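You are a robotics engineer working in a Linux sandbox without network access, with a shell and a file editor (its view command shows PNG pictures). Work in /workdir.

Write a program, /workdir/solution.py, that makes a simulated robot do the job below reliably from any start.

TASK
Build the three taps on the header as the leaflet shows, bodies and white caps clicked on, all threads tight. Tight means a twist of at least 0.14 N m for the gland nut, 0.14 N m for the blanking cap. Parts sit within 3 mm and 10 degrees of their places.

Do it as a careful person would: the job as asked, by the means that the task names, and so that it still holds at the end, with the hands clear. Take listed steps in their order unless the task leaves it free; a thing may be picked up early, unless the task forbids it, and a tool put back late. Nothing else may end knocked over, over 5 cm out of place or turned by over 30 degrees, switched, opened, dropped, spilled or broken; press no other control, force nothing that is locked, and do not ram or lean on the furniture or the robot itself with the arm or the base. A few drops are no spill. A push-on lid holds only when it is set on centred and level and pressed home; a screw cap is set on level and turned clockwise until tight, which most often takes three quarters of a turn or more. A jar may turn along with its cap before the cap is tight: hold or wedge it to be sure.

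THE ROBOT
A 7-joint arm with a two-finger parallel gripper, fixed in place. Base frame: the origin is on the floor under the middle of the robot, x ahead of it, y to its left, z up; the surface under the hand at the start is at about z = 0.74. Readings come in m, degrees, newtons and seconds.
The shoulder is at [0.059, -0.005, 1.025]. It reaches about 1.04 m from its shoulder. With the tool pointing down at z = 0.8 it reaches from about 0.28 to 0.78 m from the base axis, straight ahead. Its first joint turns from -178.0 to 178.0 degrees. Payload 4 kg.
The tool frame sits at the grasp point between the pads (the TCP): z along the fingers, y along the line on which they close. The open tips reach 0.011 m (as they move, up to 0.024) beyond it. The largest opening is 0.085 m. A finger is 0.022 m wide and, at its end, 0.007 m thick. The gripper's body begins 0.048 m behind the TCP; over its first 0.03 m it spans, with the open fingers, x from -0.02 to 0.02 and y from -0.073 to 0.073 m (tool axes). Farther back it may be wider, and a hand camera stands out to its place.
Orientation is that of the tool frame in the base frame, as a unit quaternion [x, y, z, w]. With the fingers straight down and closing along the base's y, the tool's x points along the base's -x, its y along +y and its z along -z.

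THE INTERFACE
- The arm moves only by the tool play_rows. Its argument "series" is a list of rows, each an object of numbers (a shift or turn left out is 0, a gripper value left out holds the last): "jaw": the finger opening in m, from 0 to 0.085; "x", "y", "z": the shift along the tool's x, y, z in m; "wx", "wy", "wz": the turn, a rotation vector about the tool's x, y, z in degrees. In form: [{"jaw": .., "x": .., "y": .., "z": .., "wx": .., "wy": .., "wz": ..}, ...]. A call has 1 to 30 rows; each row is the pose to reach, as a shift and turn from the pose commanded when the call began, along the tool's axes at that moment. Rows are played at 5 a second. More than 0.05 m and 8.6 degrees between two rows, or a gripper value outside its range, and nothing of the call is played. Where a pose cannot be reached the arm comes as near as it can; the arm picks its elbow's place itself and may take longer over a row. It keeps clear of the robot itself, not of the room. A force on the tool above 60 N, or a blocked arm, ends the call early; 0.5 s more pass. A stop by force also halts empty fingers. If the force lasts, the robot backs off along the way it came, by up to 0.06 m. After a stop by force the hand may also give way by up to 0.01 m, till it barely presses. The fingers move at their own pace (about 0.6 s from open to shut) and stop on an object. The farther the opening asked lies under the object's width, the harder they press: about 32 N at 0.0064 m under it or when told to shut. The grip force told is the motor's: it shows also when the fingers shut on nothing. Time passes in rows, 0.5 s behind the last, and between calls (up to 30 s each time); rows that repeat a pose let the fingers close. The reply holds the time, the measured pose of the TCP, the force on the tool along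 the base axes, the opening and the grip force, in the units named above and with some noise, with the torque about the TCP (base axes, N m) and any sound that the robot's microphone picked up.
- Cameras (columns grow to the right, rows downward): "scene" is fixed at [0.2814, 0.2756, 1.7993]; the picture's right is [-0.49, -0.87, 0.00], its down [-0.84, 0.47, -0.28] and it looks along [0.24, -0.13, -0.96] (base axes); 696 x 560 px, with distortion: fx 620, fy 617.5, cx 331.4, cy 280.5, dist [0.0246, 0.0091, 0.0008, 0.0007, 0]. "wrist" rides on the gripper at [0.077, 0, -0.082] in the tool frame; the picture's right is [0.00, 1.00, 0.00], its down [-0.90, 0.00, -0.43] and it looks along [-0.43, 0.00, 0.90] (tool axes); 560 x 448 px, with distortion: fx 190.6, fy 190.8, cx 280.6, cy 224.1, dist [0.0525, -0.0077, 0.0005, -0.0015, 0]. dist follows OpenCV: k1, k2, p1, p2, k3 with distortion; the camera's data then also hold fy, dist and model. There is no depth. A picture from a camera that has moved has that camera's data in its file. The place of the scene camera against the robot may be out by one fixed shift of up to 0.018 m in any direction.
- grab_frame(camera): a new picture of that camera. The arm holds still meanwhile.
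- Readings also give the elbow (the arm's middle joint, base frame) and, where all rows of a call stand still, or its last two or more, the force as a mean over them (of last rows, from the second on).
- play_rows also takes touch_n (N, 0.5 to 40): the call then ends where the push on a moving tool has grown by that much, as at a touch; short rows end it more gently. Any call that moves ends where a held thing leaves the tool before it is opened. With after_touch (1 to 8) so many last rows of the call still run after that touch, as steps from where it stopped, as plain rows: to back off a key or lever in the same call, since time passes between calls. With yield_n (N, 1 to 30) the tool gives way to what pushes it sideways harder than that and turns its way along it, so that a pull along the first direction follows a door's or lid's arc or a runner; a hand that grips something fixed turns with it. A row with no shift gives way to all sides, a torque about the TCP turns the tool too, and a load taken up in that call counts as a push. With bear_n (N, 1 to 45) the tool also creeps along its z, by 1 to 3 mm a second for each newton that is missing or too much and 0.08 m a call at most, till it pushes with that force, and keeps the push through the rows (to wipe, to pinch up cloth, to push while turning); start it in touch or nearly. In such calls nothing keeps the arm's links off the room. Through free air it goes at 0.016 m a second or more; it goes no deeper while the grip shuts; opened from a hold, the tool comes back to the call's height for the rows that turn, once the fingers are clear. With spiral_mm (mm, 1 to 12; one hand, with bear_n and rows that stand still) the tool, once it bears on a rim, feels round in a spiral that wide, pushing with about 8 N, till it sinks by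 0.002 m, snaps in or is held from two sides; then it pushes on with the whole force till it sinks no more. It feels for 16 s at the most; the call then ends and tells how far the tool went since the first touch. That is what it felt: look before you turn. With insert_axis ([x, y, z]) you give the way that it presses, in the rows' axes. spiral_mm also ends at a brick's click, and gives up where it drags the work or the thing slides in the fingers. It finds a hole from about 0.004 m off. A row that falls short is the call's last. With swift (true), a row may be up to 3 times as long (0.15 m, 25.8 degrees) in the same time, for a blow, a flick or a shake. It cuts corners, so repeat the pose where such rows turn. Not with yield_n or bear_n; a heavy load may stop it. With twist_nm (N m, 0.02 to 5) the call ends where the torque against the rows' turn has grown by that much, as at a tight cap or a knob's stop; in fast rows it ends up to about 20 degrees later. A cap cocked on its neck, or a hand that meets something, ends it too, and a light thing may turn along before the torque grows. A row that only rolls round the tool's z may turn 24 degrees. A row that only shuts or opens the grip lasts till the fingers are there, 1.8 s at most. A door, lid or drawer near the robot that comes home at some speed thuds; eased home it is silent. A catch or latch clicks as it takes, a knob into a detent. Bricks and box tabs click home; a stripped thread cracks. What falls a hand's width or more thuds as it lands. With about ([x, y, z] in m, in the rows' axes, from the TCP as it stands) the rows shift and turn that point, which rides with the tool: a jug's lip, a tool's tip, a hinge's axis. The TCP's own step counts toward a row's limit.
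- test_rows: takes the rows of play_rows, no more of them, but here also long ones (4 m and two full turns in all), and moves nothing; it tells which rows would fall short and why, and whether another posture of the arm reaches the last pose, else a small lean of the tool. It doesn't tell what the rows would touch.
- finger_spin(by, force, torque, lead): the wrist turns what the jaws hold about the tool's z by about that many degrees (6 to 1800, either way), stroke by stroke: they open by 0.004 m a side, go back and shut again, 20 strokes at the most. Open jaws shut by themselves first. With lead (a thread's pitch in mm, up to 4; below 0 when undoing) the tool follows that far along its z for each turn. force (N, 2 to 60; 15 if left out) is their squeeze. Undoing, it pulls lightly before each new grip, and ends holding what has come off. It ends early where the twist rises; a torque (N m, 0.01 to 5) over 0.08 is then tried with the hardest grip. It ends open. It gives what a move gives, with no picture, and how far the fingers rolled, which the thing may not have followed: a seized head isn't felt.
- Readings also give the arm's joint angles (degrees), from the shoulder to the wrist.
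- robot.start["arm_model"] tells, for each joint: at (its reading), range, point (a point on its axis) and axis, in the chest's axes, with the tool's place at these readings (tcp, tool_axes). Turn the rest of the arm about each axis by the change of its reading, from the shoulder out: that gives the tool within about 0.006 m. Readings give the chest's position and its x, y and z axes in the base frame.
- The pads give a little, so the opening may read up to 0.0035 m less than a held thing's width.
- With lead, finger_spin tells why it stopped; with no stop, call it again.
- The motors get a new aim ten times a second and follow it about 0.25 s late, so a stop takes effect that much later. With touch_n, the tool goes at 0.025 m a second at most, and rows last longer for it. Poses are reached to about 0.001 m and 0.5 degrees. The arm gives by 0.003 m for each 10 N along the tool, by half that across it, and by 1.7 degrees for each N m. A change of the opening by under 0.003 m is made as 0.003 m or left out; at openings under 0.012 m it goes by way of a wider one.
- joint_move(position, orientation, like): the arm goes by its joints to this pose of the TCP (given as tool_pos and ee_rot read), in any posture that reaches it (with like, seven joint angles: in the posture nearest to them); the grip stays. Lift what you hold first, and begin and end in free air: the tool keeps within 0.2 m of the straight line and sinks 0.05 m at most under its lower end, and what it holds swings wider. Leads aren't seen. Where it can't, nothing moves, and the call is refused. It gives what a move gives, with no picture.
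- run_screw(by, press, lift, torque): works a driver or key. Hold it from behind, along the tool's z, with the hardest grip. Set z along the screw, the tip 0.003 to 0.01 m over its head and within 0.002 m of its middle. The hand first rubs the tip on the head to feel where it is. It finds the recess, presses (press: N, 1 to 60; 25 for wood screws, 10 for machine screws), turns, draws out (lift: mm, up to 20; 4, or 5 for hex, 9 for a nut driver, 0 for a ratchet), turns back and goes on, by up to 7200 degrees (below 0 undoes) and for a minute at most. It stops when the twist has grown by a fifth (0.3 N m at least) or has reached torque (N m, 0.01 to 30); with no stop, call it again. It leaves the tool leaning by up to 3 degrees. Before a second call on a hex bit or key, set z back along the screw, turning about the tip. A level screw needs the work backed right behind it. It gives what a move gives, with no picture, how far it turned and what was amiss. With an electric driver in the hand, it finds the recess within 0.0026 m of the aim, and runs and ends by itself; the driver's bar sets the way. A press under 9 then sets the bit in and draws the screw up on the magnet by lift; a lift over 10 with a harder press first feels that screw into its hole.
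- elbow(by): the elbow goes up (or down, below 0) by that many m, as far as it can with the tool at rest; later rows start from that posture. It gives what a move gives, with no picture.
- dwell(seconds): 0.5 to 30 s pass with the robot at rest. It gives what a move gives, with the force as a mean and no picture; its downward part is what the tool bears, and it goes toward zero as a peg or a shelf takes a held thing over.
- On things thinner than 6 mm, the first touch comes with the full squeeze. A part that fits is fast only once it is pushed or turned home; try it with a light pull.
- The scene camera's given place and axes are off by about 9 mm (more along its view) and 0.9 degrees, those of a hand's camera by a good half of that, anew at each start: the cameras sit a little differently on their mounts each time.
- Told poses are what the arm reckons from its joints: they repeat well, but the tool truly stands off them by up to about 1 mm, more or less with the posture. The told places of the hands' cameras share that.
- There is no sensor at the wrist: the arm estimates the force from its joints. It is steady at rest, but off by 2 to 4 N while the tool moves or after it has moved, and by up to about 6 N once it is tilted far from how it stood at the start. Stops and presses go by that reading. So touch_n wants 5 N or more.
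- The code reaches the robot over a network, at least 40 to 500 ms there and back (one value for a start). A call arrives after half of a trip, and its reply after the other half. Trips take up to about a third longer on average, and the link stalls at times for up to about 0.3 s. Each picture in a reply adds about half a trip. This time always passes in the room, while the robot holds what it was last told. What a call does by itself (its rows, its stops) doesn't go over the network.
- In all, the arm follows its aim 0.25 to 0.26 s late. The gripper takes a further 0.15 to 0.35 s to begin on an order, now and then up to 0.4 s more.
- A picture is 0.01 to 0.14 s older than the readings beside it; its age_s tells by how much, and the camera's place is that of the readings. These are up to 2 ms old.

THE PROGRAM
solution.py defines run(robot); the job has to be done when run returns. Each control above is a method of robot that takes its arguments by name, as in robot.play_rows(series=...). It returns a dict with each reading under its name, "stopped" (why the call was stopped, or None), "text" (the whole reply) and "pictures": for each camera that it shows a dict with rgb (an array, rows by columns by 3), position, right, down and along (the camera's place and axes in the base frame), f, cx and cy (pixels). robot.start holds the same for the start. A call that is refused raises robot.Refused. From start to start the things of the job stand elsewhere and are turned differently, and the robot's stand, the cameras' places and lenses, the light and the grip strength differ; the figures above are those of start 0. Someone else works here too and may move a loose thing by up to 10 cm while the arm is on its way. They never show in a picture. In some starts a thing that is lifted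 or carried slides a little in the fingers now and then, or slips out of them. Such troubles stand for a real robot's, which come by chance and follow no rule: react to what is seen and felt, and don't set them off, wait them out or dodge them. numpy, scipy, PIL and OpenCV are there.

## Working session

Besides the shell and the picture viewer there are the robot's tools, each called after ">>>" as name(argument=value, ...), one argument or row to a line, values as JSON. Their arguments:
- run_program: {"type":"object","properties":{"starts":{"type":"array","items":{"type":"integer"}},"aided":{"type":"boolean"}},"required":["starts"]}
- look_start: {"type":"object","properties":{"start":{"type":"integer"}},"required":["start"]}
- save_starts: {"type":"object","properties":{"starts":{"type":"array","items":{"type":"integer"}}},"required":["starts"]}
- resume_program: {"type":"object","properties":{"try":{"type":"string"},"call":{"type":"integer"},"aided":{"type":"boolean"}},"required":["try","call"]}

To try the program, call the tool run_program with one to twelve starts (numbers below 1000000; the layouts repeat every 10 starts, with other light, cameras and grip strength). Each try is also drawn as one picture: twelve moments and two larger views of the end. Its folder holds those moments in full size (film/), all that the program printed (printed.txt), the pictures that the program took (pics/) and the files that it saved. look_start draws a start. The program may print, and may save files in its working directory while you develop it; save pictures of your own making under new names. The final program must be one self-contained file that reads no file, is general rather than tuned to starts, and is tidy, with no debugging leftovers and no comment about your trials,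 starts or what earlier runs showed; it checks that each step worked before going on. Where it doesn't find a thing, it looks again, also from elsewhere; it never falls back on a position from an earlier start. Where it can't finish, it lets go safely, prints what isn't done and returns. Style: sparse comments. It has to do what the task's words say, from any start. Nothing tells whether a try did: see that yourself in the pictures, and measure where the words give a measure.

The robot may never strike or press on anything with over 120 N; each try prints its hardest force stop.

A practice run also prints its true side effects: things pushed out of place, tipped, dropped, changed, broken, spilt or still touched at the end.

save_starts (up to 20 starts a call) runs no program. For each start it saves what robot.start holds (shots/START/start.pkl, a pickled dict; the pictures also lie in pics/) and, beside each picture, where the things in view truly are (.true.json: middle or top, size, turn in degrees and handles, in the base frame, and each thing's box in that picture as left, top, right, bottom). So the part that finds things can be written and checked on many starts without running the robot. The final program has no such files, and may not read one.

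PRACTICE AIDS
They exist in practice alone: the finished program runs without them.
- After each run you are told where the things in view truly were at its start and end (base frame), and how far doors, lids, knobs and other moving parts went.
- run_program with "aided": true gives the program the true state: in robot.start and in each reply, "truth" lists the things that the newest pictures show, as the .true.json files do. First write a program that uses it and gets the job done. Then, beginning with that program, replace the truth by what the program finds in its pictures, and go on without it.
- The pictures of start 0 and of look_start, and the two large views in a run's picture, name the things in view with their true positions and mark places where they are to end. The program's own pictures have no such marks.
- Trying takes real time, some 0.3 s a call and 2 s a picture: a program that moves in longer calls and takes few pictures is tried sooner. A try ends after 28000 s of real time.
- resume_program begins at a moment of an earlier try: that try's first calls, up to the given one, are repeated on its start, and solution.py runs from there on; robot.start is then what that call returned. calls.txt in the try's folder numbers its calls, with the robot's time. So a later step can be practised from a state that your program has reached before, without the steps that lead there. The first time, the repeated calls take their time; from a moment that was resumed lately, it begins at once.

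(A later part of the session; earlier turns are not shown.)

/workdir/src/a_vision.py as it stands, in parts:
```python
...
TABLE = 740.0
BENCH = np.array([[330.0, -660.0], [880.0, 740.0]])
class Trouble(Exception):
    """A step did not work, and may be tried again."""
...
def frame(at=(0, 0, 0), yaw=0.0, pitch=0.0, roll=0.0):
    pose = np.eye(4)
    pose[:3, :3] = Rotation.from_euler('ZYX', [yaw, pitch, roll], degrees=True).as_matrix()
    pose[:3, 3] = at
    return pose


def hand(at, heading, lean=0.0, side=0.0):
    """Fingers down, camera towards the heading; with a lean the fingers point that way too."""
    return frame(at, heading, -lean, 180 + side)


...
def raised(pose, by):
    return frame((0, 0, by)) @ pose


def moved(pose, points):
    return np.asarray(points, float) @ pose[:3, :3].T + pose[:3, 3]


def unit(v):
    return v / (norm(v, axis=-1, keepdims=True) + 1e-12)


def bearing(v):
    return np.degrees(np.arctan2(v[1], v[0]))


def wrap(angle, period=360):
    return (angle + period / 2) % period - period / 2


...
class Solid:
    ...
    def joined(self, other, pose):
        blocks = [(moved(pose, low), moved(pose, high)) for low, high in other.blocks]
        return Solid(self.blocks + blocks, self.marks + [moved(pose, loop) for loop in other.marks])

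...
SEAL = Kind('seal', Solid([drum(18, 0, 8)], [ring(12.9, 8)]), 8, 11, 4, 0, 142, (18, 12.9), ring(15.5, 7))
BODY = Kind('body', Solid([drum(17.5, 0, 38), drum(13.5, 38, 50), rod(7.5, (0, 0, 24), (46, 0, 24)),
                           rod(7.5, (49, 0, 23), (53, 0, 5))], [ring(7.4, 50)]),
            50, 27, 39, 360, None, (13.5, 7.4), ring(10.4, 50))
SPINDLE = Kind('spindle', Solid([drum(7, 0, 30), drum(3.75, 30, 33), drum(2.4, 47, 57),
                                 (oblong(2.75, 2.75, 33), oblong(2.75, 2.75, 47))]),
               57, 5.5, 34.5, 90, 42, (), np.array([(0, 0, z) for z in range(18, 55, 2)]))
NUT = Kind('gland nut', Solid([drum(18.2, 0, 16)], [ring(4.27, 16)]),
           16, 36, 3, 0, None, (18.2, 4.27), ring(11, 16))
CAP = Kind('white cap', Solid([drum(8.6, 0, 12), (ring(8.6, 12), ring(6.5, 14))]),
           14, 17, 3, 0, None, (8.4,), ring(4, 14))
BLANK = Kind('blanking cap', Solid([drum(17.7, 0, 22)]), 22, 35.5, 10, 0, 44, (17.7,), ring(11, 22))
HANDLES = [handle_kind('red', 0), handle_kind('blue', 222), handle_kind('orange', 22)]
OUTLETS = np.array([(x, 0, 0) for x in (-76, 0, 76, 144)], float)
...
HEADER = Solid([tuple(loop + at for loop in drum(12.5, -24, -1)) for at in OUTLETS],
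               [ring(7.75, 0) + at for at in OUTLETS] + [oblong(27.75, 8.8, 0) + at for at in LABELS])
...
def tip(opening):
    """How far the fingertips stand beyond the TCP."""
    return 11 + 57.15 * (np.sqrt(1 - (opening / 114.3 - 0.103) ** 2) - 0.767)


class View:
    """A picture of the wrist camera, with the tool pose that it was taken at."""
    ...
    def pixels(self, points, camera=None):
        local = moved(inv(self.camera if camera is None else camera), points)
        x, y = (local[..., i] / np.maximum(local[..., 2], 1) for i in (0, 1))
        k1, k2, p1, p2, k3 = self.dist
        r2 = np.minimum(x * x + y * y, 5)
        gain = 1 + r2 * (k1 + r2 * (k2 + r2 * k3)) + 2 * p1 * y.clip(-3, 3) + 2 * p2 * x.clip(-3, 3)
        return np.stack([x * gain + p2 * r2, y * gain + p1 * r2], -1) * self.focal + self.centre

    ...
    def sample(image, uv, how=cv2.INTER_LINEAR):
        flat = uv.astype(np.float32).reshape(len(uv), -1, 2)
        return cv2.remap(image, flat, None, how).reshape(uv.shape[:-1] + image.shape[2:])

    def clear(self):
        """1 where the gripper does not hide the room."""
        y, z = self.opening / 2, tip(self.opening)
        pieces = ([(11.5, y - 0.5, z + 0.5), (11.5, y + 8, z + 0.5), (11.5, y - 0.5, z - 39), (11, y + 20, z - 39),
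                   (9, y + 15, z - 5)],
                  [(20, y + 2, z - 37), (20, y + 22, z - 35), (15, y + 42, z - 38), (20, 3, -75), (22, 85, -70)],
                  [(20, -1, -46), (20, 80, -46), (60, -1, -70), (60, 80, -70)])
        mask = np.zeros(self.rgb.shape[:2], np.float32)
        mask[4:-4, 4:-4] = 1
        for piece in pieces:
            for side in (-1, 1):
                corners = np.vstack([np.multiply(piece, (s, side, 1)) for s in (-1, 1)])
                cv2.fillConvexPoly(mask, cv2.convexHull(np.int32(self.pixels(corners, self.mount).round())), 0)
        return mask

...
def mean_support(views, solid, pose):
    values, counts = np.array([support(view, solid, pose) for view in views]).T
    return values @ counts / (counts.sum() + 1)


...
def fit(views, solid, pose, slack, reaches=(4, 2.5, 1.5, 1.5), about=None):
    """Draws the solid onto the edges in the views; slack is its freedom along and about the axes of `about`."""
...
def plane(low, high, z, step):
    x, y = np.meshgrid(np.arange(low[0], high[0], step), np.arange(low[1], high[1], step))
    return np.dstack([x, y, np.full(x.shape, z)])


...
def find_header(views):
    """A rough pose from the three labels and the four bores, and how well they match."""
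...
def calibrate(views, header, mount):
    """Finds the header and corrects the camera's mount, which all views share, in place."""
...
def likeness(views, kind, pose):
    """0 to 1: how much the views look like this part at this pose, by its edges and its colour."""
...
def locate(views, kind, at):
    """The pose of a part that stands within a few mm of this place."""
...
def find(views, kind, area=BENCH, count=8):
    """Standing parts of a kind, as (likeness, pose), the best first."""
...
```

```bash
cd /workdir/src
python - <<'EOF'
s=open('a_vision.py').read()
s=s.replace("""[(20, y + 2, z - 37), (20, y + 22, z - 35), (15, y + 42, z - 38), (20, 3, -75), (22, 85, -70)],""","""[(20, y + 2, z - 38), (20, y + 14, z - 38), (14, y + 32, z - 44), (20, 3, -75), (20, 73, -70)],""")
open('a_vision.py','w').write(s)
EOF
cat > b_arm.py <<'EOF'
from a_vision import *  # DEV


# ---------------------------------------------------------------- moving

class Arm:
    REACH = 728  # shoulder to wrist
    WRIST = 310  # wrist to TCP
    ROLL = 140  # usable turn of the last joint, either way

    def __init__(self, robot):
        self.robot = robot
        self.heard = ''
        self.read(robot.dwell(seconds=0.5))
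        self.aim = self.pose
        self.shoulder = 1000 * np.add(self.reply['chest position'], (0.06, 0, 0))
        self.mount = frame((77, 0, -82), pitch=-25.475) @ frame(yaw=90)

    def read(self, reply):
        self.reply = reply
        self.pose = frame(1000 * np.array(reply['tool_pos']))
        self.pose[:3, :3] = Rotation.from_quat(reply['ee_rot']).as_matrix()
        self.opening = 1000 * reply['opening']
        self.heard += ' '.join(line for line in reply['text'].splitlines() if line.startswith('heard'))

    def play(self, poses, jaw=None, **limits):
        """Goes through the poses; True if one of the limits ended the move."""
        for first in range(0, len(poses), 20):
            rows = []
            for pose in poses[first:first + 20]:
                step = inv(self.aim) @ pose
                six = np.r_[step[:3, 3] / 1000, Rotation.from_matrix(step[:3, :3]).as_rotvec(degrees=True)]
                rows.append(dict(zip(('x', 'y', 'z', 'wx', 'wy', 'wz'), six.round(6).tolist())))
            if jaw is not None:
                rows[0]['jaw'] = float(jaw) / 1000
            self.read(self.robot.play_rows(series=rows, **limits))
            self.aim = pose
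            why = self.reply['stopped']
            if not why and (norm((self.pose - pose)[:3, 3]) > 15 or norm((self.pose - pose)[:3, :3]) > 0.15):
                why = 'the arm fell short of its aim'
            if why:
                self.read(self.robot.dwell(seconds=0.5))
                self.aim = self.pose
                if limits and 'asked' in why:
                    return True
                raise Trouble(why)
        return False

    def azimuth(self, at):
        return bearing(at[:2] - self.shoulder[:2])

    def roll(self, pose):
        return wrap(bearing(pose[:, 0]) - self.azimuth(pose[:, 3]))

    def stretch(self, pose):
        return norm(pose[:3, 3] - self.WRIST * pose[:3, 2] - self.shoulder)

    def within_reach(self, pose):
        """The pose, leant outwards as far as it must be."""
        lean = Rotation.from_rotvec(0.5 * unit(np.cross(pose[:3, 2], pose[:3, 3] - self.shoulder)), degrees=True)
        pose = pose.copy()
        for _ in range(120):
            if self.stretch(pose) <= self.REACH:
                return pose
            pose[:3, :3] = lean.as_matrix() @ pose[:3, :3]
        raise Trouble('out of reach')

    def path(self, corners, pace):
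        """Steps along straight legs, turning the way that keeps the last joint off its ends."""
        states = []
        for pose in [self.aim, *corners]:
            angles = Rotation.from_matrix(pose[:3, :3] * (1, -1, -1)).as_euler('ZYX', degrees=True)
            roll = self.roll(pose)
            if not states:
                roll += 360 * round((self.reply['joint angles'][6] - roll) / 360)
            states.append(np.r_[pose[:3, 3], roll + self.azimuth(pose[:, 3]), -angles[1], angles[2]])
        poses = []
        for a, b in zip(states, states[1:]):
            n = int(max(norm((b - a)[:3]) / pace, norm((b - a)[3:]) / 7.5)) + 1
            while True:
                leg = [self.within_reach(hand(s[:3], *s[3:])) for s in np.linspace(a, b, n + 1)]
                turns = Rotation.from_matrix(np.array(leg)[:, :3, :3])
                if np.degrees((turns[:-1].inv() * turns[1:]).magnitude().max()) < 8:
                    break
                n += 1
            poses += leg[1:]
        return poses

    def move(self, *corners, pace=40, jaw=None):
        poses = self.path(corners, pace)
        self.play(poses + poses[-1:] * 2, jaw)
        miss = inv(self.aim) @ self.pose
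        self.aim = self.pose
        if norm(miss[:3, 3]) > 4 or np.trace(miss[:3, :3]) < 2.997:
            raise Trouble('the arm fell short of its aim')

    def settle_at(self, pose):
        for _ in range(3):
            self.move(pose, pace=10)
            if norm(moved(self.pose - pose, (0, 0, 30))[:2]) < 0.2:
                break

    def feel(self, pose, force=6, pace=4):
        """Moves until the tool meets something; True if it did."""
        return self.play(self.path([pose], pace), touch_n=force)

    def lift(self, by, pace=10):
        self.play(self.path([raised(self.aim, by)], pace))

    def jaw(self, opening):
        self.play([self.aim] * 2, opening)

    def look(self):
        picture = self.robot.grab_frame(camera='wrist')['pictures']['wrist']
        return View(picture, self.pose, self.opening, self.mount)

    def effort(self, pose):
        """How awkward a pose is; infinite if the arm cannot take it."""
        stretch, roll = self.stretch(pose), abs(self.roll(pose))
        if stretch > self.REACH or roll > self.ROLL:
            return np.inf
        return max(0, stretch - 700) / 30 + max(0, roll - 110) / 30


def crowding(tool, opening, obstacles, room=5):
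    """Grows as obstacle points come nearer than `room` to the fingers, the hand or its camera."""
    y, z = opening / 2, tip(opening)
    boxes = np.array([[(-11, 0, z - 38), (11, y + 7.5, z)], [(-8, 0, z - 40), (8, y + 14, z - 8)],
                      [(-20, 0, z - 65), (20, y + 32, z - 39)], [(-20, 0, -80), (20, 70, -45)],
                      [(-45, 0, -200), (45, 70, -70)], [(0, 0, -110), (97, 25, -62)]])
    points = moved(inv(tool), obstacles)
    points[:, 1] = abs(points[:, 1])
    gap = np.maximum(boxes[:, :1] - points, points - boxes[:, 1:]).max(2).min(0)
    return np.sqrt((np.clip(1 - gap / room, 0, 2) ** 4).sum())


def cheapest(options, extra):
    """From (cost, option) pairs, the pair whose cost is least once extra(option) is added."""
    best = np.inf, None
    for cost, option in sorted(options, key=lambda pair: pair[0]):
        if cost >= best[0]:
            break
        best = min(best, (cost + extra(option), option), key=lambda pair: pair[0])
    return best
EOF
cat > c_job.py <<'EOF'
from b_arm import *  # DEV
def note(*a, **k): pass  # DEV


# ---------------------------------------------------------------- the job

@dataclass(frozen=True)
class Step:
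    kind: Kind
    outlet: int
    seat: float  # height of the part's foot over the outlet's top, when home
    entry: float  # height of the top of what it goes onto
    rest: float = 0  # how far short of home it comes to rest, before it is pushed or turned
    turn: float = 0

    @property
    def place(self):
        return frame(OUTLETS[self.outlet] + (0, 0, self.seat), self.turn)

    def __str__(self):
        return f"{self.kind.name} on the {('HOT', 'COLD', 'RINSE', 'spare')[self.outlet]} outlet"


TAPS = range(3)
STEPS = ([Step(SEAL, i, -24, 0, 20) for i in TAPS] + [Step(BODY, i, -16, 0, 1.5, -90) for i in TAPS]
         + [Step(SPINDLE, i, 4, 34) for i in TAPS] + [Step(NUT, i, 23, 61, 6) for i in TAPS]
         + [Step(HANDLES[i], i, 39, 61) for i in TAPS] + [Step(CAP, i, 53, 61, 2) for i in TAPS]
         + [Step(BLANK, 3, -16, 0, 8)])


@dataclass(eq=False)
class Part:
    kind: Kind
    pose: np.ndarray
    score: float

    @property
    def points(self):
        return moved(self.pose, self.kind.solid.points[::5])


@dataclass
class Grip:
    """A part's pose in the tool's frame, and the opening at which the pads meet it."""
    pose: np.ndarray
    width: float
    gap: float = 12

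    @property
    def wide(self):
        return self.width + self.gap


def grips(kind):
    """The ways to hold a standing part, as (cost, grip)."""
    if kind in HANDLES or kind is SPINDLE:
        turns = range(0, 360, 90)
    else:
        turns = range(0, 360, 10)
    for turn in turns:
        by_wings = kind in HANDLES and turn % 180 != 0
        for lean in (0, 5, 10, 15, 20, 25, 30, 35, 40, 45, -5, -10, -15):
            for shift in (0, -3, 3, -6, 6) if kind is CAP or kind in HANDLES else (0,):
                sin, cos = np.sin(np.radians(abs(lean))), np.cos(np.radians(lean))
                width = 50 if by_wings else kind.width
                tool = hand((0, 0, kind.tips + 10 * cos + 11 * sin), turn, lean)
                tool = frame(moved(frame(yaw=turn), (shift, 0, 0))) @ tool
                tool = tool @ frame((0, 12.4 * (kind is SEAL), 10 - tip(width)))
                cost = abs(lean) / 12 + 0.5 * (lean != 0) + abs(shift) / 3 + 2.5 * by_wings
                yield cost, Grip(inv(tool), width, 7 if kind is SEAL else 10)


class Job:
    def __init__(self, robot):
        self.arm = Arm(robot)
        self.header = None
        self.built = HEADER
        self.done = []
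        self.loose = []
        self.doubted = []
        self.grip = None

    # ------------------------------------------------------------ getting about

    def obstacles(self, near, but=None):
        y, z = np.mgrid[-700:700:15, 0:250:15].reshape(2, -1)
        back = np.c_[BENCH[1, 0] - 50 + 0.6 * z, y, TABLE + z]
        points = np.vstack([back, moved(self.header, self.built.points[::4])]
                           + [part.points for part in self.loose if part is not but])
        return points[norm(points[:, :2] - near[:2], axis=1) < 200]

    def travel(self, goal, jaw=None, kind=None):
        """Up, across and down, with the fingers and what they hold over everything on the way."""
        arm = self.arm
        top = TABLE + 62
        if self.header is not None:
            points = moved(self.header, self.built.points[::10])
            way = np.linspace(arm.aim[:2, 3], goal[:2, 3], 30)
            top = points[norm(points[:, None, :2] - way, axis=2).min(1) < 120, 2].max(initial=top)
        hang = 25
        if kind is not None:
            hang = max(hang, *(pose[2, 3] - moved(pose @ self.grip.pose, kind.solid.points)[:, 2].min()
                               for pose in (arm.aim, goal))) + 4
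        height = top + hang + 6
        corners = [raised(pose, height - pose[2, 3]) for pose in (arm.aim, goal) if pose[2, 3] < height - 1]
        arm.move(*corners, goal, jaw=jaw, pace=40 if kind is None else 30)

    def look_down(self, at, clear=95):
        """A picture from straight above a place."""
        arm = self.arm
        obstacles = self.obstacles(at)
        options = []
        for heading in range(0, 360, 15):
            for lean in (0, 15, 30, 45):
                for more in (0, 40, 85):
                    pose = hand((0, 0, TABLE + clear + more), heading, lean)
                    pose[:2, 3] = at[:2] - (pose @ arm.mount)[:2, 3]
                    turn = abs(arm.roll(pose) - arm.roll(arm.aim))
                    options.append((arm.effort(pose) + turn / 200 + lean / 30 + more / 40, pose))
        pose = cheapest(options, lambda pose: crowding(pose, arm.opening, obstacles, 15))[1]
        if pose is None:
            raise Trouble('out of reach')
        self.travel(pose)
        return arm.look()

    # ------------------------------------------------------------ finding things

    def sweep(self, x=595):
        views = []
        for y in np.linspace(-430, 430, 6) * (1 if self.arm.aim[1, 3] < 0 else -1):
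            self.travel(hand((x, y, TABLE + 225), 0, 12), jaw=0)
            views.append(self.arm.look())
        return views

    def begin(self):
        views = self.sweep()
        score, header = find_header(views)
        if score < 0.4:
            views += self.sweep(450)
            score, header = find_header(views)
        if score < 0.3:
            raise Trouble('the header is nowhere to be seen')
        self.header = header
        middle = moved(header, (34, -20, -20))
        azimuth = self.arm.azimuth(middle)
        close = []
        for roll, lean, side in ((0, 30, 0), (0, -15, 0), (100, 0, 25), (125, 0, 0), (40, 0, 0), (-45, 0, 0),
                                 (-100, 0, -25), (-125, 0, 0), (-90, -25, 0), (-90, 30, 0)):
            pose = hand((0, 0, header[2, 3] + 55), azimuth + roll, lean, side)
            camera = pose @ self.arm.mount
            sight = camera[:3, :3] @ (0, -0.25, 1)
            sight = unit(sight) * 0.7 + (0, 0, -0.3)
            pose[:2, 3] = (middle - camera[:3, 3] - sight * (middle[2] - camera[2, 3]) / sight[2])[:2]
            self.travel(pose)
            close.append(self.arm.look())
        self.header = calibrate(close + views, header, self.arm.mount)
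        note('calibrated', job=self, views=close + views)
        if mean_support(close, HEADER, self.header) < 0.4:
            raise Trouble('the header could not be measured')
        self.take_stock(views)

    def take_stock(self, views):
        self.loose = []
        built = moved(self.header, self.built.points[::4])
        built = built[built[:, 2] > self.header[2, 3] - 30]
        for kind in [BODY, SEAL, BLANK, *HANDLES, SPINDLE, NUT, CAP]:
            wanted = sum(step.kind is kind for step in STEPS if step not in self.done)
            for score, pose in find(views, kind) if wanted else []:
                taken = np.vstack([built] + [part.points for part in self.loose if part.score > 0.7 * score])
                if score > self.least(kind) and norm(taken[:, :2] - pose[:2, 3], axis=1).min() > 6.5 \
                        and all(norm((part.pose - pose)[:2, 3]) > 12 for part in self.loose):
                    self.loose.append(Part(kind, pose, score))
        note('stock', job=self)

    @staticmethod
    def least(kind):
        return 0.1 if kind is SPINDLE else 0.3

    def sight(self, kind):
        """A loose part of this kind, seen just now from above."""
        for attempt in range(6):
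            parts = [part for part in self.loose if part.kind is kind]
            if parts:
                part = max(parts, key=lambda part: part.score
                           - sum(norm(part.pose[:2, 3] - at) < 10 for at in self.doubted))
                at = part.pose[:3, 3]
                view = self.look_down(at)
                found = [locate([view], kind, at)] + find([view], kind, (at[:2] - 40, at[:2] + 40), 2)
                note('sight', kind=kind, found=found)
                for score, pose in found:
                    if score > self.least(kind) and norm(pose[:2, 3] - at[:2]) < 15:
                        part.pose = pose
                        return part, view
                self.doubted.append(at[:2])
            self.take_stock(self.sweep() + (self.sweep(450) if attempt else []))
        raise Trouble(f'no {kind.name} is to be seen')

    def clutter(self, view, part):
        """Points on the sharp edges round a part: tray rims, pegs and other low things."""
        at = part.pose[:3, 3]
        points = plane(at - 60, at + 60, TABLE + 13, 1)
        uv = view.pixels(points)
        free = view.clear()
        for block in part.kind.solid.blocks:
            corners = view.pixels(moved(part.pose, np.vstack(block)))
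            cv2.fillConvexPoly(free, cv2.convexHull(np.int32(corners.round())), 0)
        free = cv2.erode(view.sample(free, uv), np.ones((7, 7))) > 0.99
        shade = cv2.GaussianBlur(np.log(view.sample(view.rgb, uv).mean(2) + 10), (0, 0), 1)
        sharp = abs(shade - cv2.GaussianBlur(shade, (0, 0), 1.5)) > 0.025
        return points[sharp & free][::3]

    # ------------------------------------------------------------ handling

    def placing(self, step, grip, obstacles):
        """The best turn of the part on its outlet for this grip, as (cost, place on the header)."""
        options = []
        for turn in range(0, 360, int(step.kind.period) or 15):
            place = step.place @ frame(yaw=turn)
            tool = self.header @ place @ inv(grip.pose)
            effort = self.arm.effort(raised(tool, step.entry - step.seat + 6))
            options.append((effort + abs(self.arm.roll(tool) - self.arm.roll(self.arm.aim)) / 400, place))
        return cheapest(options, lambda place: crowding(self.header @ place @ inv(grip.pose), grip.wide, obstacles))

    def neighbours(self, step):
        axis = moved(self.header, OUTLETS[step.outlet])
        points = self.obstacles(axis)
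        return points[norm(points[:, :2] - axis[:2], axis=1) > 27]

    def plan_grip(self, step, part, obstacles):
        arm = self.arm
        neighbours = self.neighbours(step)
        options = []
        for cost, grip in grips(part.kind):
            tool = part.pose @ inv(grip.pose)
            options.append((cost + arm.effort(raised(tool, 25)) + abs(arm.roll(tool) - arm.roll(arm.aim)) / 400, grip))
        cost, grip = cheapest(options, lambda grip: crowding(part.pose @ inv(grip.pose), grip.wide, obstacles)
                              + min(self.placing(step, grip, neighbours)[0], 4))
        if grip is None:
            raise Trouble('out of reach')
        note('plan', cost=cost, grip=grip, part=part, obstacles=obstacles)
        return grip

    def pick(self, step):
        arm, kind = self.arm, step.kind
        part, above = self.sight(kind)
        views = [above]
        obstacles = np.vstack([self.obstacles(part.pose[:, 3], part), self.clutter(above, part)])
        grip = self.plan_grip(step, part, obstacles)
        tool = part.pose @ inv(grip.pose)
        high = raised(tool, max(TABLE + 95 - tool[2, 3], 35))
        if norm((high @ arm.mount - above.camera)[:2, 3]) < 50:
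            self.travel(frame(np.r_[-70 * unit(tool[:2, 0]), 0]) @ high)
            views.append(arm.look())
        self.travel(high, jaw=grip.wide)
        if arm.feel(raised(tool, kind.height - kind.tips + 8), pace=5):
            raise Trouble('something is in the way of the hand')
        arm.move(arm.aim)
        views.append(arm.look())
        part.pose = fit(views, kind.solid, part.pose, (5, 5, 3, 0.01, 0.01, 5 if kind.period else 0.01))
        score = likeness(views[-1:], kind, part.pose)
        note('pick', part=part, score=score, views=views)
        if score < 0.6 * self.least(kind):
            raise Trouble(f'the {kind.name} is no longer there')
        tool = part.pose @ inv(grip.pose)
        arm.settle_at(raised(tool, kind.height - kind.tips + 4))
        if arm.feel(tool, pace=3) and arm.pose[2, 3] > tool[2, 3] + 2:
            raise Trouble('something is in the way of the fingers')
        arm.jaw(max(grip.width - 6.5, 0))
        note('gripped', arm=arm)
        if abs(arm.opening - grip.width) > 2:
            raise Trouble(f'the fingers missed the {kind.name}')
        self.grip = grip
        arm.lift(20, pace=5)

    def holding(self):
        return self.grip is not None and self.arm.opening > self.grip.width - 3

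    def offer(self, step):
        """Brings the held part down on its outlet as far as it goes freely."""
        arm, kind, grip = self.arm, step.kind, self.grip
        cost, place = self.placing(step, grip, self.neighbours(step))
        if cost > 4:
            raise Trouble('it cannot be fitted from this grip')
        clear = step.entry - step.seat
        hover = raised(self.header @ place @ inv(grip.pose), clear + 14)
        self.travel(hover, kind=kind)
        view = arm.look()
        before = self.header, grip.pose
        self.header = fit([view], self.built, self.header, (3, 3, 0.01, 0.01, 0.01, 1))
        held = view.tool @ grip.pose
        about = frame(moved(view.tool, (0, 0, 17)), bearing(view.tool[:, 0]))
        held = fit([view], kind.solid, held, (1, 0.3, 0.3, 0.2, 0.5, 2 if kind.period > 90 else 0.01), about=about)
        grip.pose = inv(view.tool) @ held
        note('hover', job=self, before=before, view=view, kind=kind)
        home = self.header @ place @ inv(grip.pose)
        for dx, dy in ((0, 0), (0.7, 0), (-0.7, 0), (0, 0.7), (0, -0.7), (1.4, 0), (-1.4, 0)):
            tool = frame(about[:3, :3] @ (dx, dy, 0)) @ home
            arm.settle_at(raised(tool, clear + 3))
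            arm.feel(raised(tool, step.rest - 5), pace=2)
            short = arm.pose[2, 3] - home[2, 3] - step.rest
            note('touch', arm=arm, short=short, tool=tool)
            if short < 2.5:
                return home
            arm.lift(home[2, 3] + clear + 3 - arm.pose[2, 3])
        raise Trouble('it does not go on')

    def click(self, home):
        arm = self.arm
        arm.heard = ''
        for force in (20, 12):
            arm.feel(raised(arm.aim, -10), force, pace=1)
            note('click', arm=arm, short=arm.pose[2, 3] - home[2, 3])
            if 'snap' in arm.heard:
                return
        raise Trouble('it does not click')

    def screw(self, step):
        arm, kind = self.arm, step.kind
        axis = moved(self.header, OUTLETS[step.outlet] + (0, 0, step.seat + kind.tips + tip(kind.width)))
        if kind is NUT:
            first, stroke = arm.azimuth(axis) + 120, 240
        else:
            first, stroke = bearing(self.header[:, 0]) + 45, 90
        left = step.rest
        for _ in range(int(1800 / stroke)):
            arm.jaw(kind.width + 10)
            self.grip = None
            arm.move(hand(axis + (0, 0, left), first))
            arm.settle_at(hand(axis + (0, 0, left), first))
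            arm.jaw(kind.width - 5.5)
            start = arm.aim
            poses = [start @ frame((0, 0, turn / 180), turn) for turn in np.arange(7.5, stroke + 1, 7.5)]
            arm.play(poses[:1])
            note('pre', arm=arm)
            tight = arm.play(poses[1:], twist_nm=0.3)
            note('stroke', arm=arm)
            if tight or arm.reply['moment'][2] > 0.42:
                return
            left = max(left - stroke / 180, 1)
        raise Trouble('it does not get tight')

    def release(self, kind):
        if self.grip is not None or self.arm.opening < kind.width + 5:
            self.arm.jaw(self.grip.wide if self.grip else kind.width + 10)
        self.grip = None
        self.arm.lift(kind.height - kind.tips + 15)
        self.arm.move(self.arm.aim)

    def attempt(self, step):
        kind = step.kind
        self.pick(step)
        home = self.offer(step)
        if kind in (BODY, CAP):
            self.click(home)
        if kind in (NUT, BLANK):
            self.screw(step)
        self.release(kind)
        view = self.arm.look()
        note('placed', job=self, step=step, view=view)

    def work(self):
        self.begin()
        for step in STEPS:
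            note('step', step=step, arm=self.arm)
            for _ in range(3):
                try:
                    self.attempt(step)
                    break
                except Trouble as trouble:
                    print(f'{step}: {trouble}')
                    note('trouble', job=self)
                    if self.holding():
                        raise
                    self.release(step.kind)
            else:
                raise Trouble('gave up')
            self.done.append(step)
            self.built = self.built.joined(step.kind.solid, step.place)


def run(robot):
    job = Job(robot)
    try:
        job.work()
    except Trouble as trouble:
        print('Stopped:', trouble)
    job.arm.lift(60)
EOF
cat > z_dev.py <<'EOF'


# ======== DEV ========
import pickle, traceback, time
np.set_printoptions(precision=1, suppress=True, linewidth=200)
LOG = []; NOTES = []; LAST = {}
def six(T): return np.r_[T[:3, 3], Rotation.from_matrix(T[:3, :3]).as_rotvec(degrees=True)]
def brief(arm):
    o = arm.reply
    return f"t={o['clock']:.0f} #{len(LOG)} p={arm.pose[:3,3]} psi={bearing(arm.pose[:,0]):.0f} F={np.array(o.get('mean force', o['contact_force']))} Mz={o['moment'][2]} op={arm.opening:.1f} gf={o['grasp_force']}"
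def true_near(at, name=''):
    T = [t for t in LAST.get('truth') or [] if name.split()[-1:] == t['name'].split()[-1:] or not name]
    T = [t for t in T if norm(np.array(t['centre'][:2]) * 1000 - at[:2]) < 40]
    return ' '.join(f"TRUE{np.array(t['centre'])*1000} y{t['yaw']} t{t['tilt']}" for t in T)
def note(what, **k):
    g = k.get; job = g('job'); s = ''
    if what == 'calibrated':
        M0 = frame((77, 0, -82), pitch=-25.475) @ frame(yaw=90)
        d = np.array([six(inv(job.header) @ fit([v], HEADER, job.header, (3, 3, 3, .01, .01, 1), (2, 1.5))) for v in g('views')[:10]])
        s = f"header {six(job.header)} mount {six(inv(M0) @ job.arm.mount).round(2).tolist()} sup {mean_support(g('views')[:10], HEADER, job.header):.2f} spread {d.std(0)[:3].round(2).tolist()}"
        NOTES.append((what, len(LOG), dict(mount=job.arm.mount.copy(), header=job.header)))
    elif what == 'stock': s = ' '.join(f"{p.kind.name[:3]}{p.score:.2f}({p.pose[0,3]:.0f},{p.pose[1,3]:.0f})" for p in job.loose)
    elif what == 'step': s = f"=========== {g('step')} t={g('arm').reply['clock']:.0f} #{len(LOG)}"
    elif what == 'sight': s = f"#{len(LOG)} " + ' '.join(f"{a:.2f}{p[:3,3]}" for a, p in g('found'))
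    elif what == 'plan':
        T = g('part').pose @ inv(g('grip').pose)
        s = f"cost {g('cost'):.1f} psi {bearing(T[:,0]):.0f} lean {np.degrees(np.arcsin(T[2,0])):.0f} w {g('grip').width} crowd {crowding(T, g('grip').wide, g('obstacles')):.1f}"
        NOTES.append((what, len(LOG), dict(kind=g('part').kind.name, pose=g('part').pose, tool=T, obstacles=np.float32(g('obstacles')), wide=g('grip').wide)))
    elif what == 'pick':
        p = g('part'); s = f"#{len(LOG)} {g('score'):.2f} {six(p.pose)} {true_near(p.pose[:3,3], p.kind.name)}"
        NOTES.append((what, len(LOG), dict(kind=p.kind.name, pose=p.pose, n=len(g('views')))))
    elif what == 'hover':
        h, gp = g('before'); v = g('view'); held = v.tool @ job.grip.pose; A = frame((v.tool @ gp)[:3, 3], bearing(v.tool[:, 0]))
        s = f"#{len(LOG)} psi {bearing(v.tool[:,0]):.0f} dH {six(inv(h) @ job.header)[[0,1,5]].round(2).tolist()} {mean_support([v], job.built, job.header):.2f} dG {six(inv(A) @ held @ inv(v.tool @ gp) @ A)} {mean_support([v], g('kind').solid, held):.2f} mid {moved(held,(0,0,g('kind').height/2))} {true_near(held[:3,3], g('kind').name)}"
        NOTES.append((what, len(LOG), dict(kind=g('kind').name, pose=held, before=v.tool @ gp, header=job.header, done=len(job.done))))
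    elif what == 'placed':
        st = g('step'); P = job.header @ st.place; f = fit([g('view')], st.kind.solid, P, (.01, .01, 5, .01, .01, 5 if st.kind.period else .01))
        s = f"#{len(LOG)} {six(inv(P) @ f)[[2,5]]} {likeness([g('view')], st.kind, P):.2f} {true_near(P[:3,3], st.kind.name)}"
        NOTES.append((what, len(LOG), dict(kind=st.kind.name, pose=P, header=job.header, done=len(job.done))))
    elif what == 'trouble': s = brief(job.arm) + ' ' + job.arm.heard
    else:
        s = ' '.join(brief(v) + ' ' + v.heard[-12:] * (what == 'click') if n == 'arm' else f"off {(g('arm').pose - v)[:2,3]}" if n == 'tool' else f'{n}={v:.2f}' if isinstance(v, float) else f'{n}={v}' for n, v in k.items())
    print(' ', what, s)
class Proxy:
    def __init__(s, r): s.r = r; s.start = r.start; s.Refused = r.Refused
    def __getattr__(s, n):
        def f(**k):
            o = getattr(s.r, n)(**k)
            if n == 'grab_frame': LAST['truth'] = o.get('truth')
            e = dict(o); e['pictures'] = {c: {**p, 'rgb': cv2.imencode('.png', p['rgb'], [cv2.IMWRITE_PNG_COMPRESSION, 1])[1]} for c, p in (o.get('pictures') or {}).items()}
            LOG.append((n, k, e))
            h = [l for l in o['text'].splitlines() if l.startswith('heard')]
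            if h: print('    #', len(LOG), h)
            return {a: b for a, b in o.items() if a != 'truth'}
        return f
_run = run
def run(robot):
    try: _run(Proxy(robot))
    except Exception: print(traceback.format_exc())
    finally:
        pickle.dump((LOG, NOTES), open('log.pkl', 'wb')); print('\n' * 2500)
EOF
cat > build <<'EOF'
#!/bin/sh
cd /workdir/src
cat a_vision.py b_arm.py c_job.py z_dev.py "$@" | grep -v '# DEV$' > ../solution.py; python -m py_compile ../solution.py
EOF
chmod +x build; ./build
```

```text
(no output)
```

>>> run_program(
  starts=[24],
  aided=true,
)

```text
start 24: the program ran to its end; ended at 1383 s after 688 calls; force stops 0; side effects: header button1 is still touched; picture: runs/013_start24/film.png
truly, at the start (base frame, m): tap header middle [0.575, -0.03, 0.775], turned -90.0 degrees; outlet seal middle [0.525, 0.332, 0.748], turned -90.0 degrees; tap spindle middle [0.52, -0.23, 0.772], turned -90.0 degrees; red wing handle middle [0.679, -0.398, 0.751], turned -106.0 degrees; outlet seal middle [0.525, 0.252, 0.748], turned -90.0 degrees; tap spindle middle [0.52, -0.31, 0.772], turned -90.0 degrees; blue wing handle middle [0.58, -0.324, 0.751], turned -86.0 degrees; outlet seal middle [0.525, 0.172, 0.748], turned -90.0 degrees; tap spindle middle [0.52, -0.39, 0.772], turned -90.0 degrees; orange wing handle middle [0.609, -0.401, 0.751], turned 115.0 degrees; tap body middle [0.703, 0.342, 0.769], turned -59.0 degrees; gland nut middle [0.734, -0.147, 0.748], turned 83.0 degrees; handle cap middle [0.659, -0.244, 0.751], turned -78.0 degrees; tap body middle [0.601, 0.246, 0.769], turned -75.0 degrees; gland nut middle [0.727, -0.086, 0.748], turned 134.0 degrees; handle cap middle [0.754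, -0.403, 0.751], turned -78.0 degrees
truly, at the end (base frame, m): tap header middle [0.574, -0.029, 0.775], turned -90.0 degrees; outlet seal middle [0.589, 0.003, 0.79], turned -108.0 degrees; tap spindle middle [0.589, 0.002, 0.843], turned -89.0 degrees; red wing handle middle [0.591, 0.077, 0.9], turned -90.0 degrees; outlet seal middle [0.589, 0.079, 0.79], turned -96.0 degrees; blue wing handle middle [0.589, 0.002, 0.856], turned -90.0 degrees; outlet seal middle [0.59, -0.074, 0.79], turned -124.0 degrees; tap spindle middle [0.589, -0.074, 0.843], turned -90.0 degrees; orange wing handle middle [0.59, -0.073, 0.856], turned 90.0 degrees; tap body middle [0.571, 0.077, 0.862], turned -87.0 degrees; gland nut middle [0.59, -0.073, 0.841], turned 84.0 degrees; handle cap middle [0.659, -0.244, 0.751], turned -78.0 degrees; tap body middle [0.569, -0.069, 0.819], turned -101.0 degrees; gland nut middle [0.589, 0.003, 0.841], turned 156.0 degrees; handle cap middle [0.591, 0.078, 0.914], turned -26.0 degrees; tap body middle [0.568, 0.004, 0.819], turned -94.0 degrees
```

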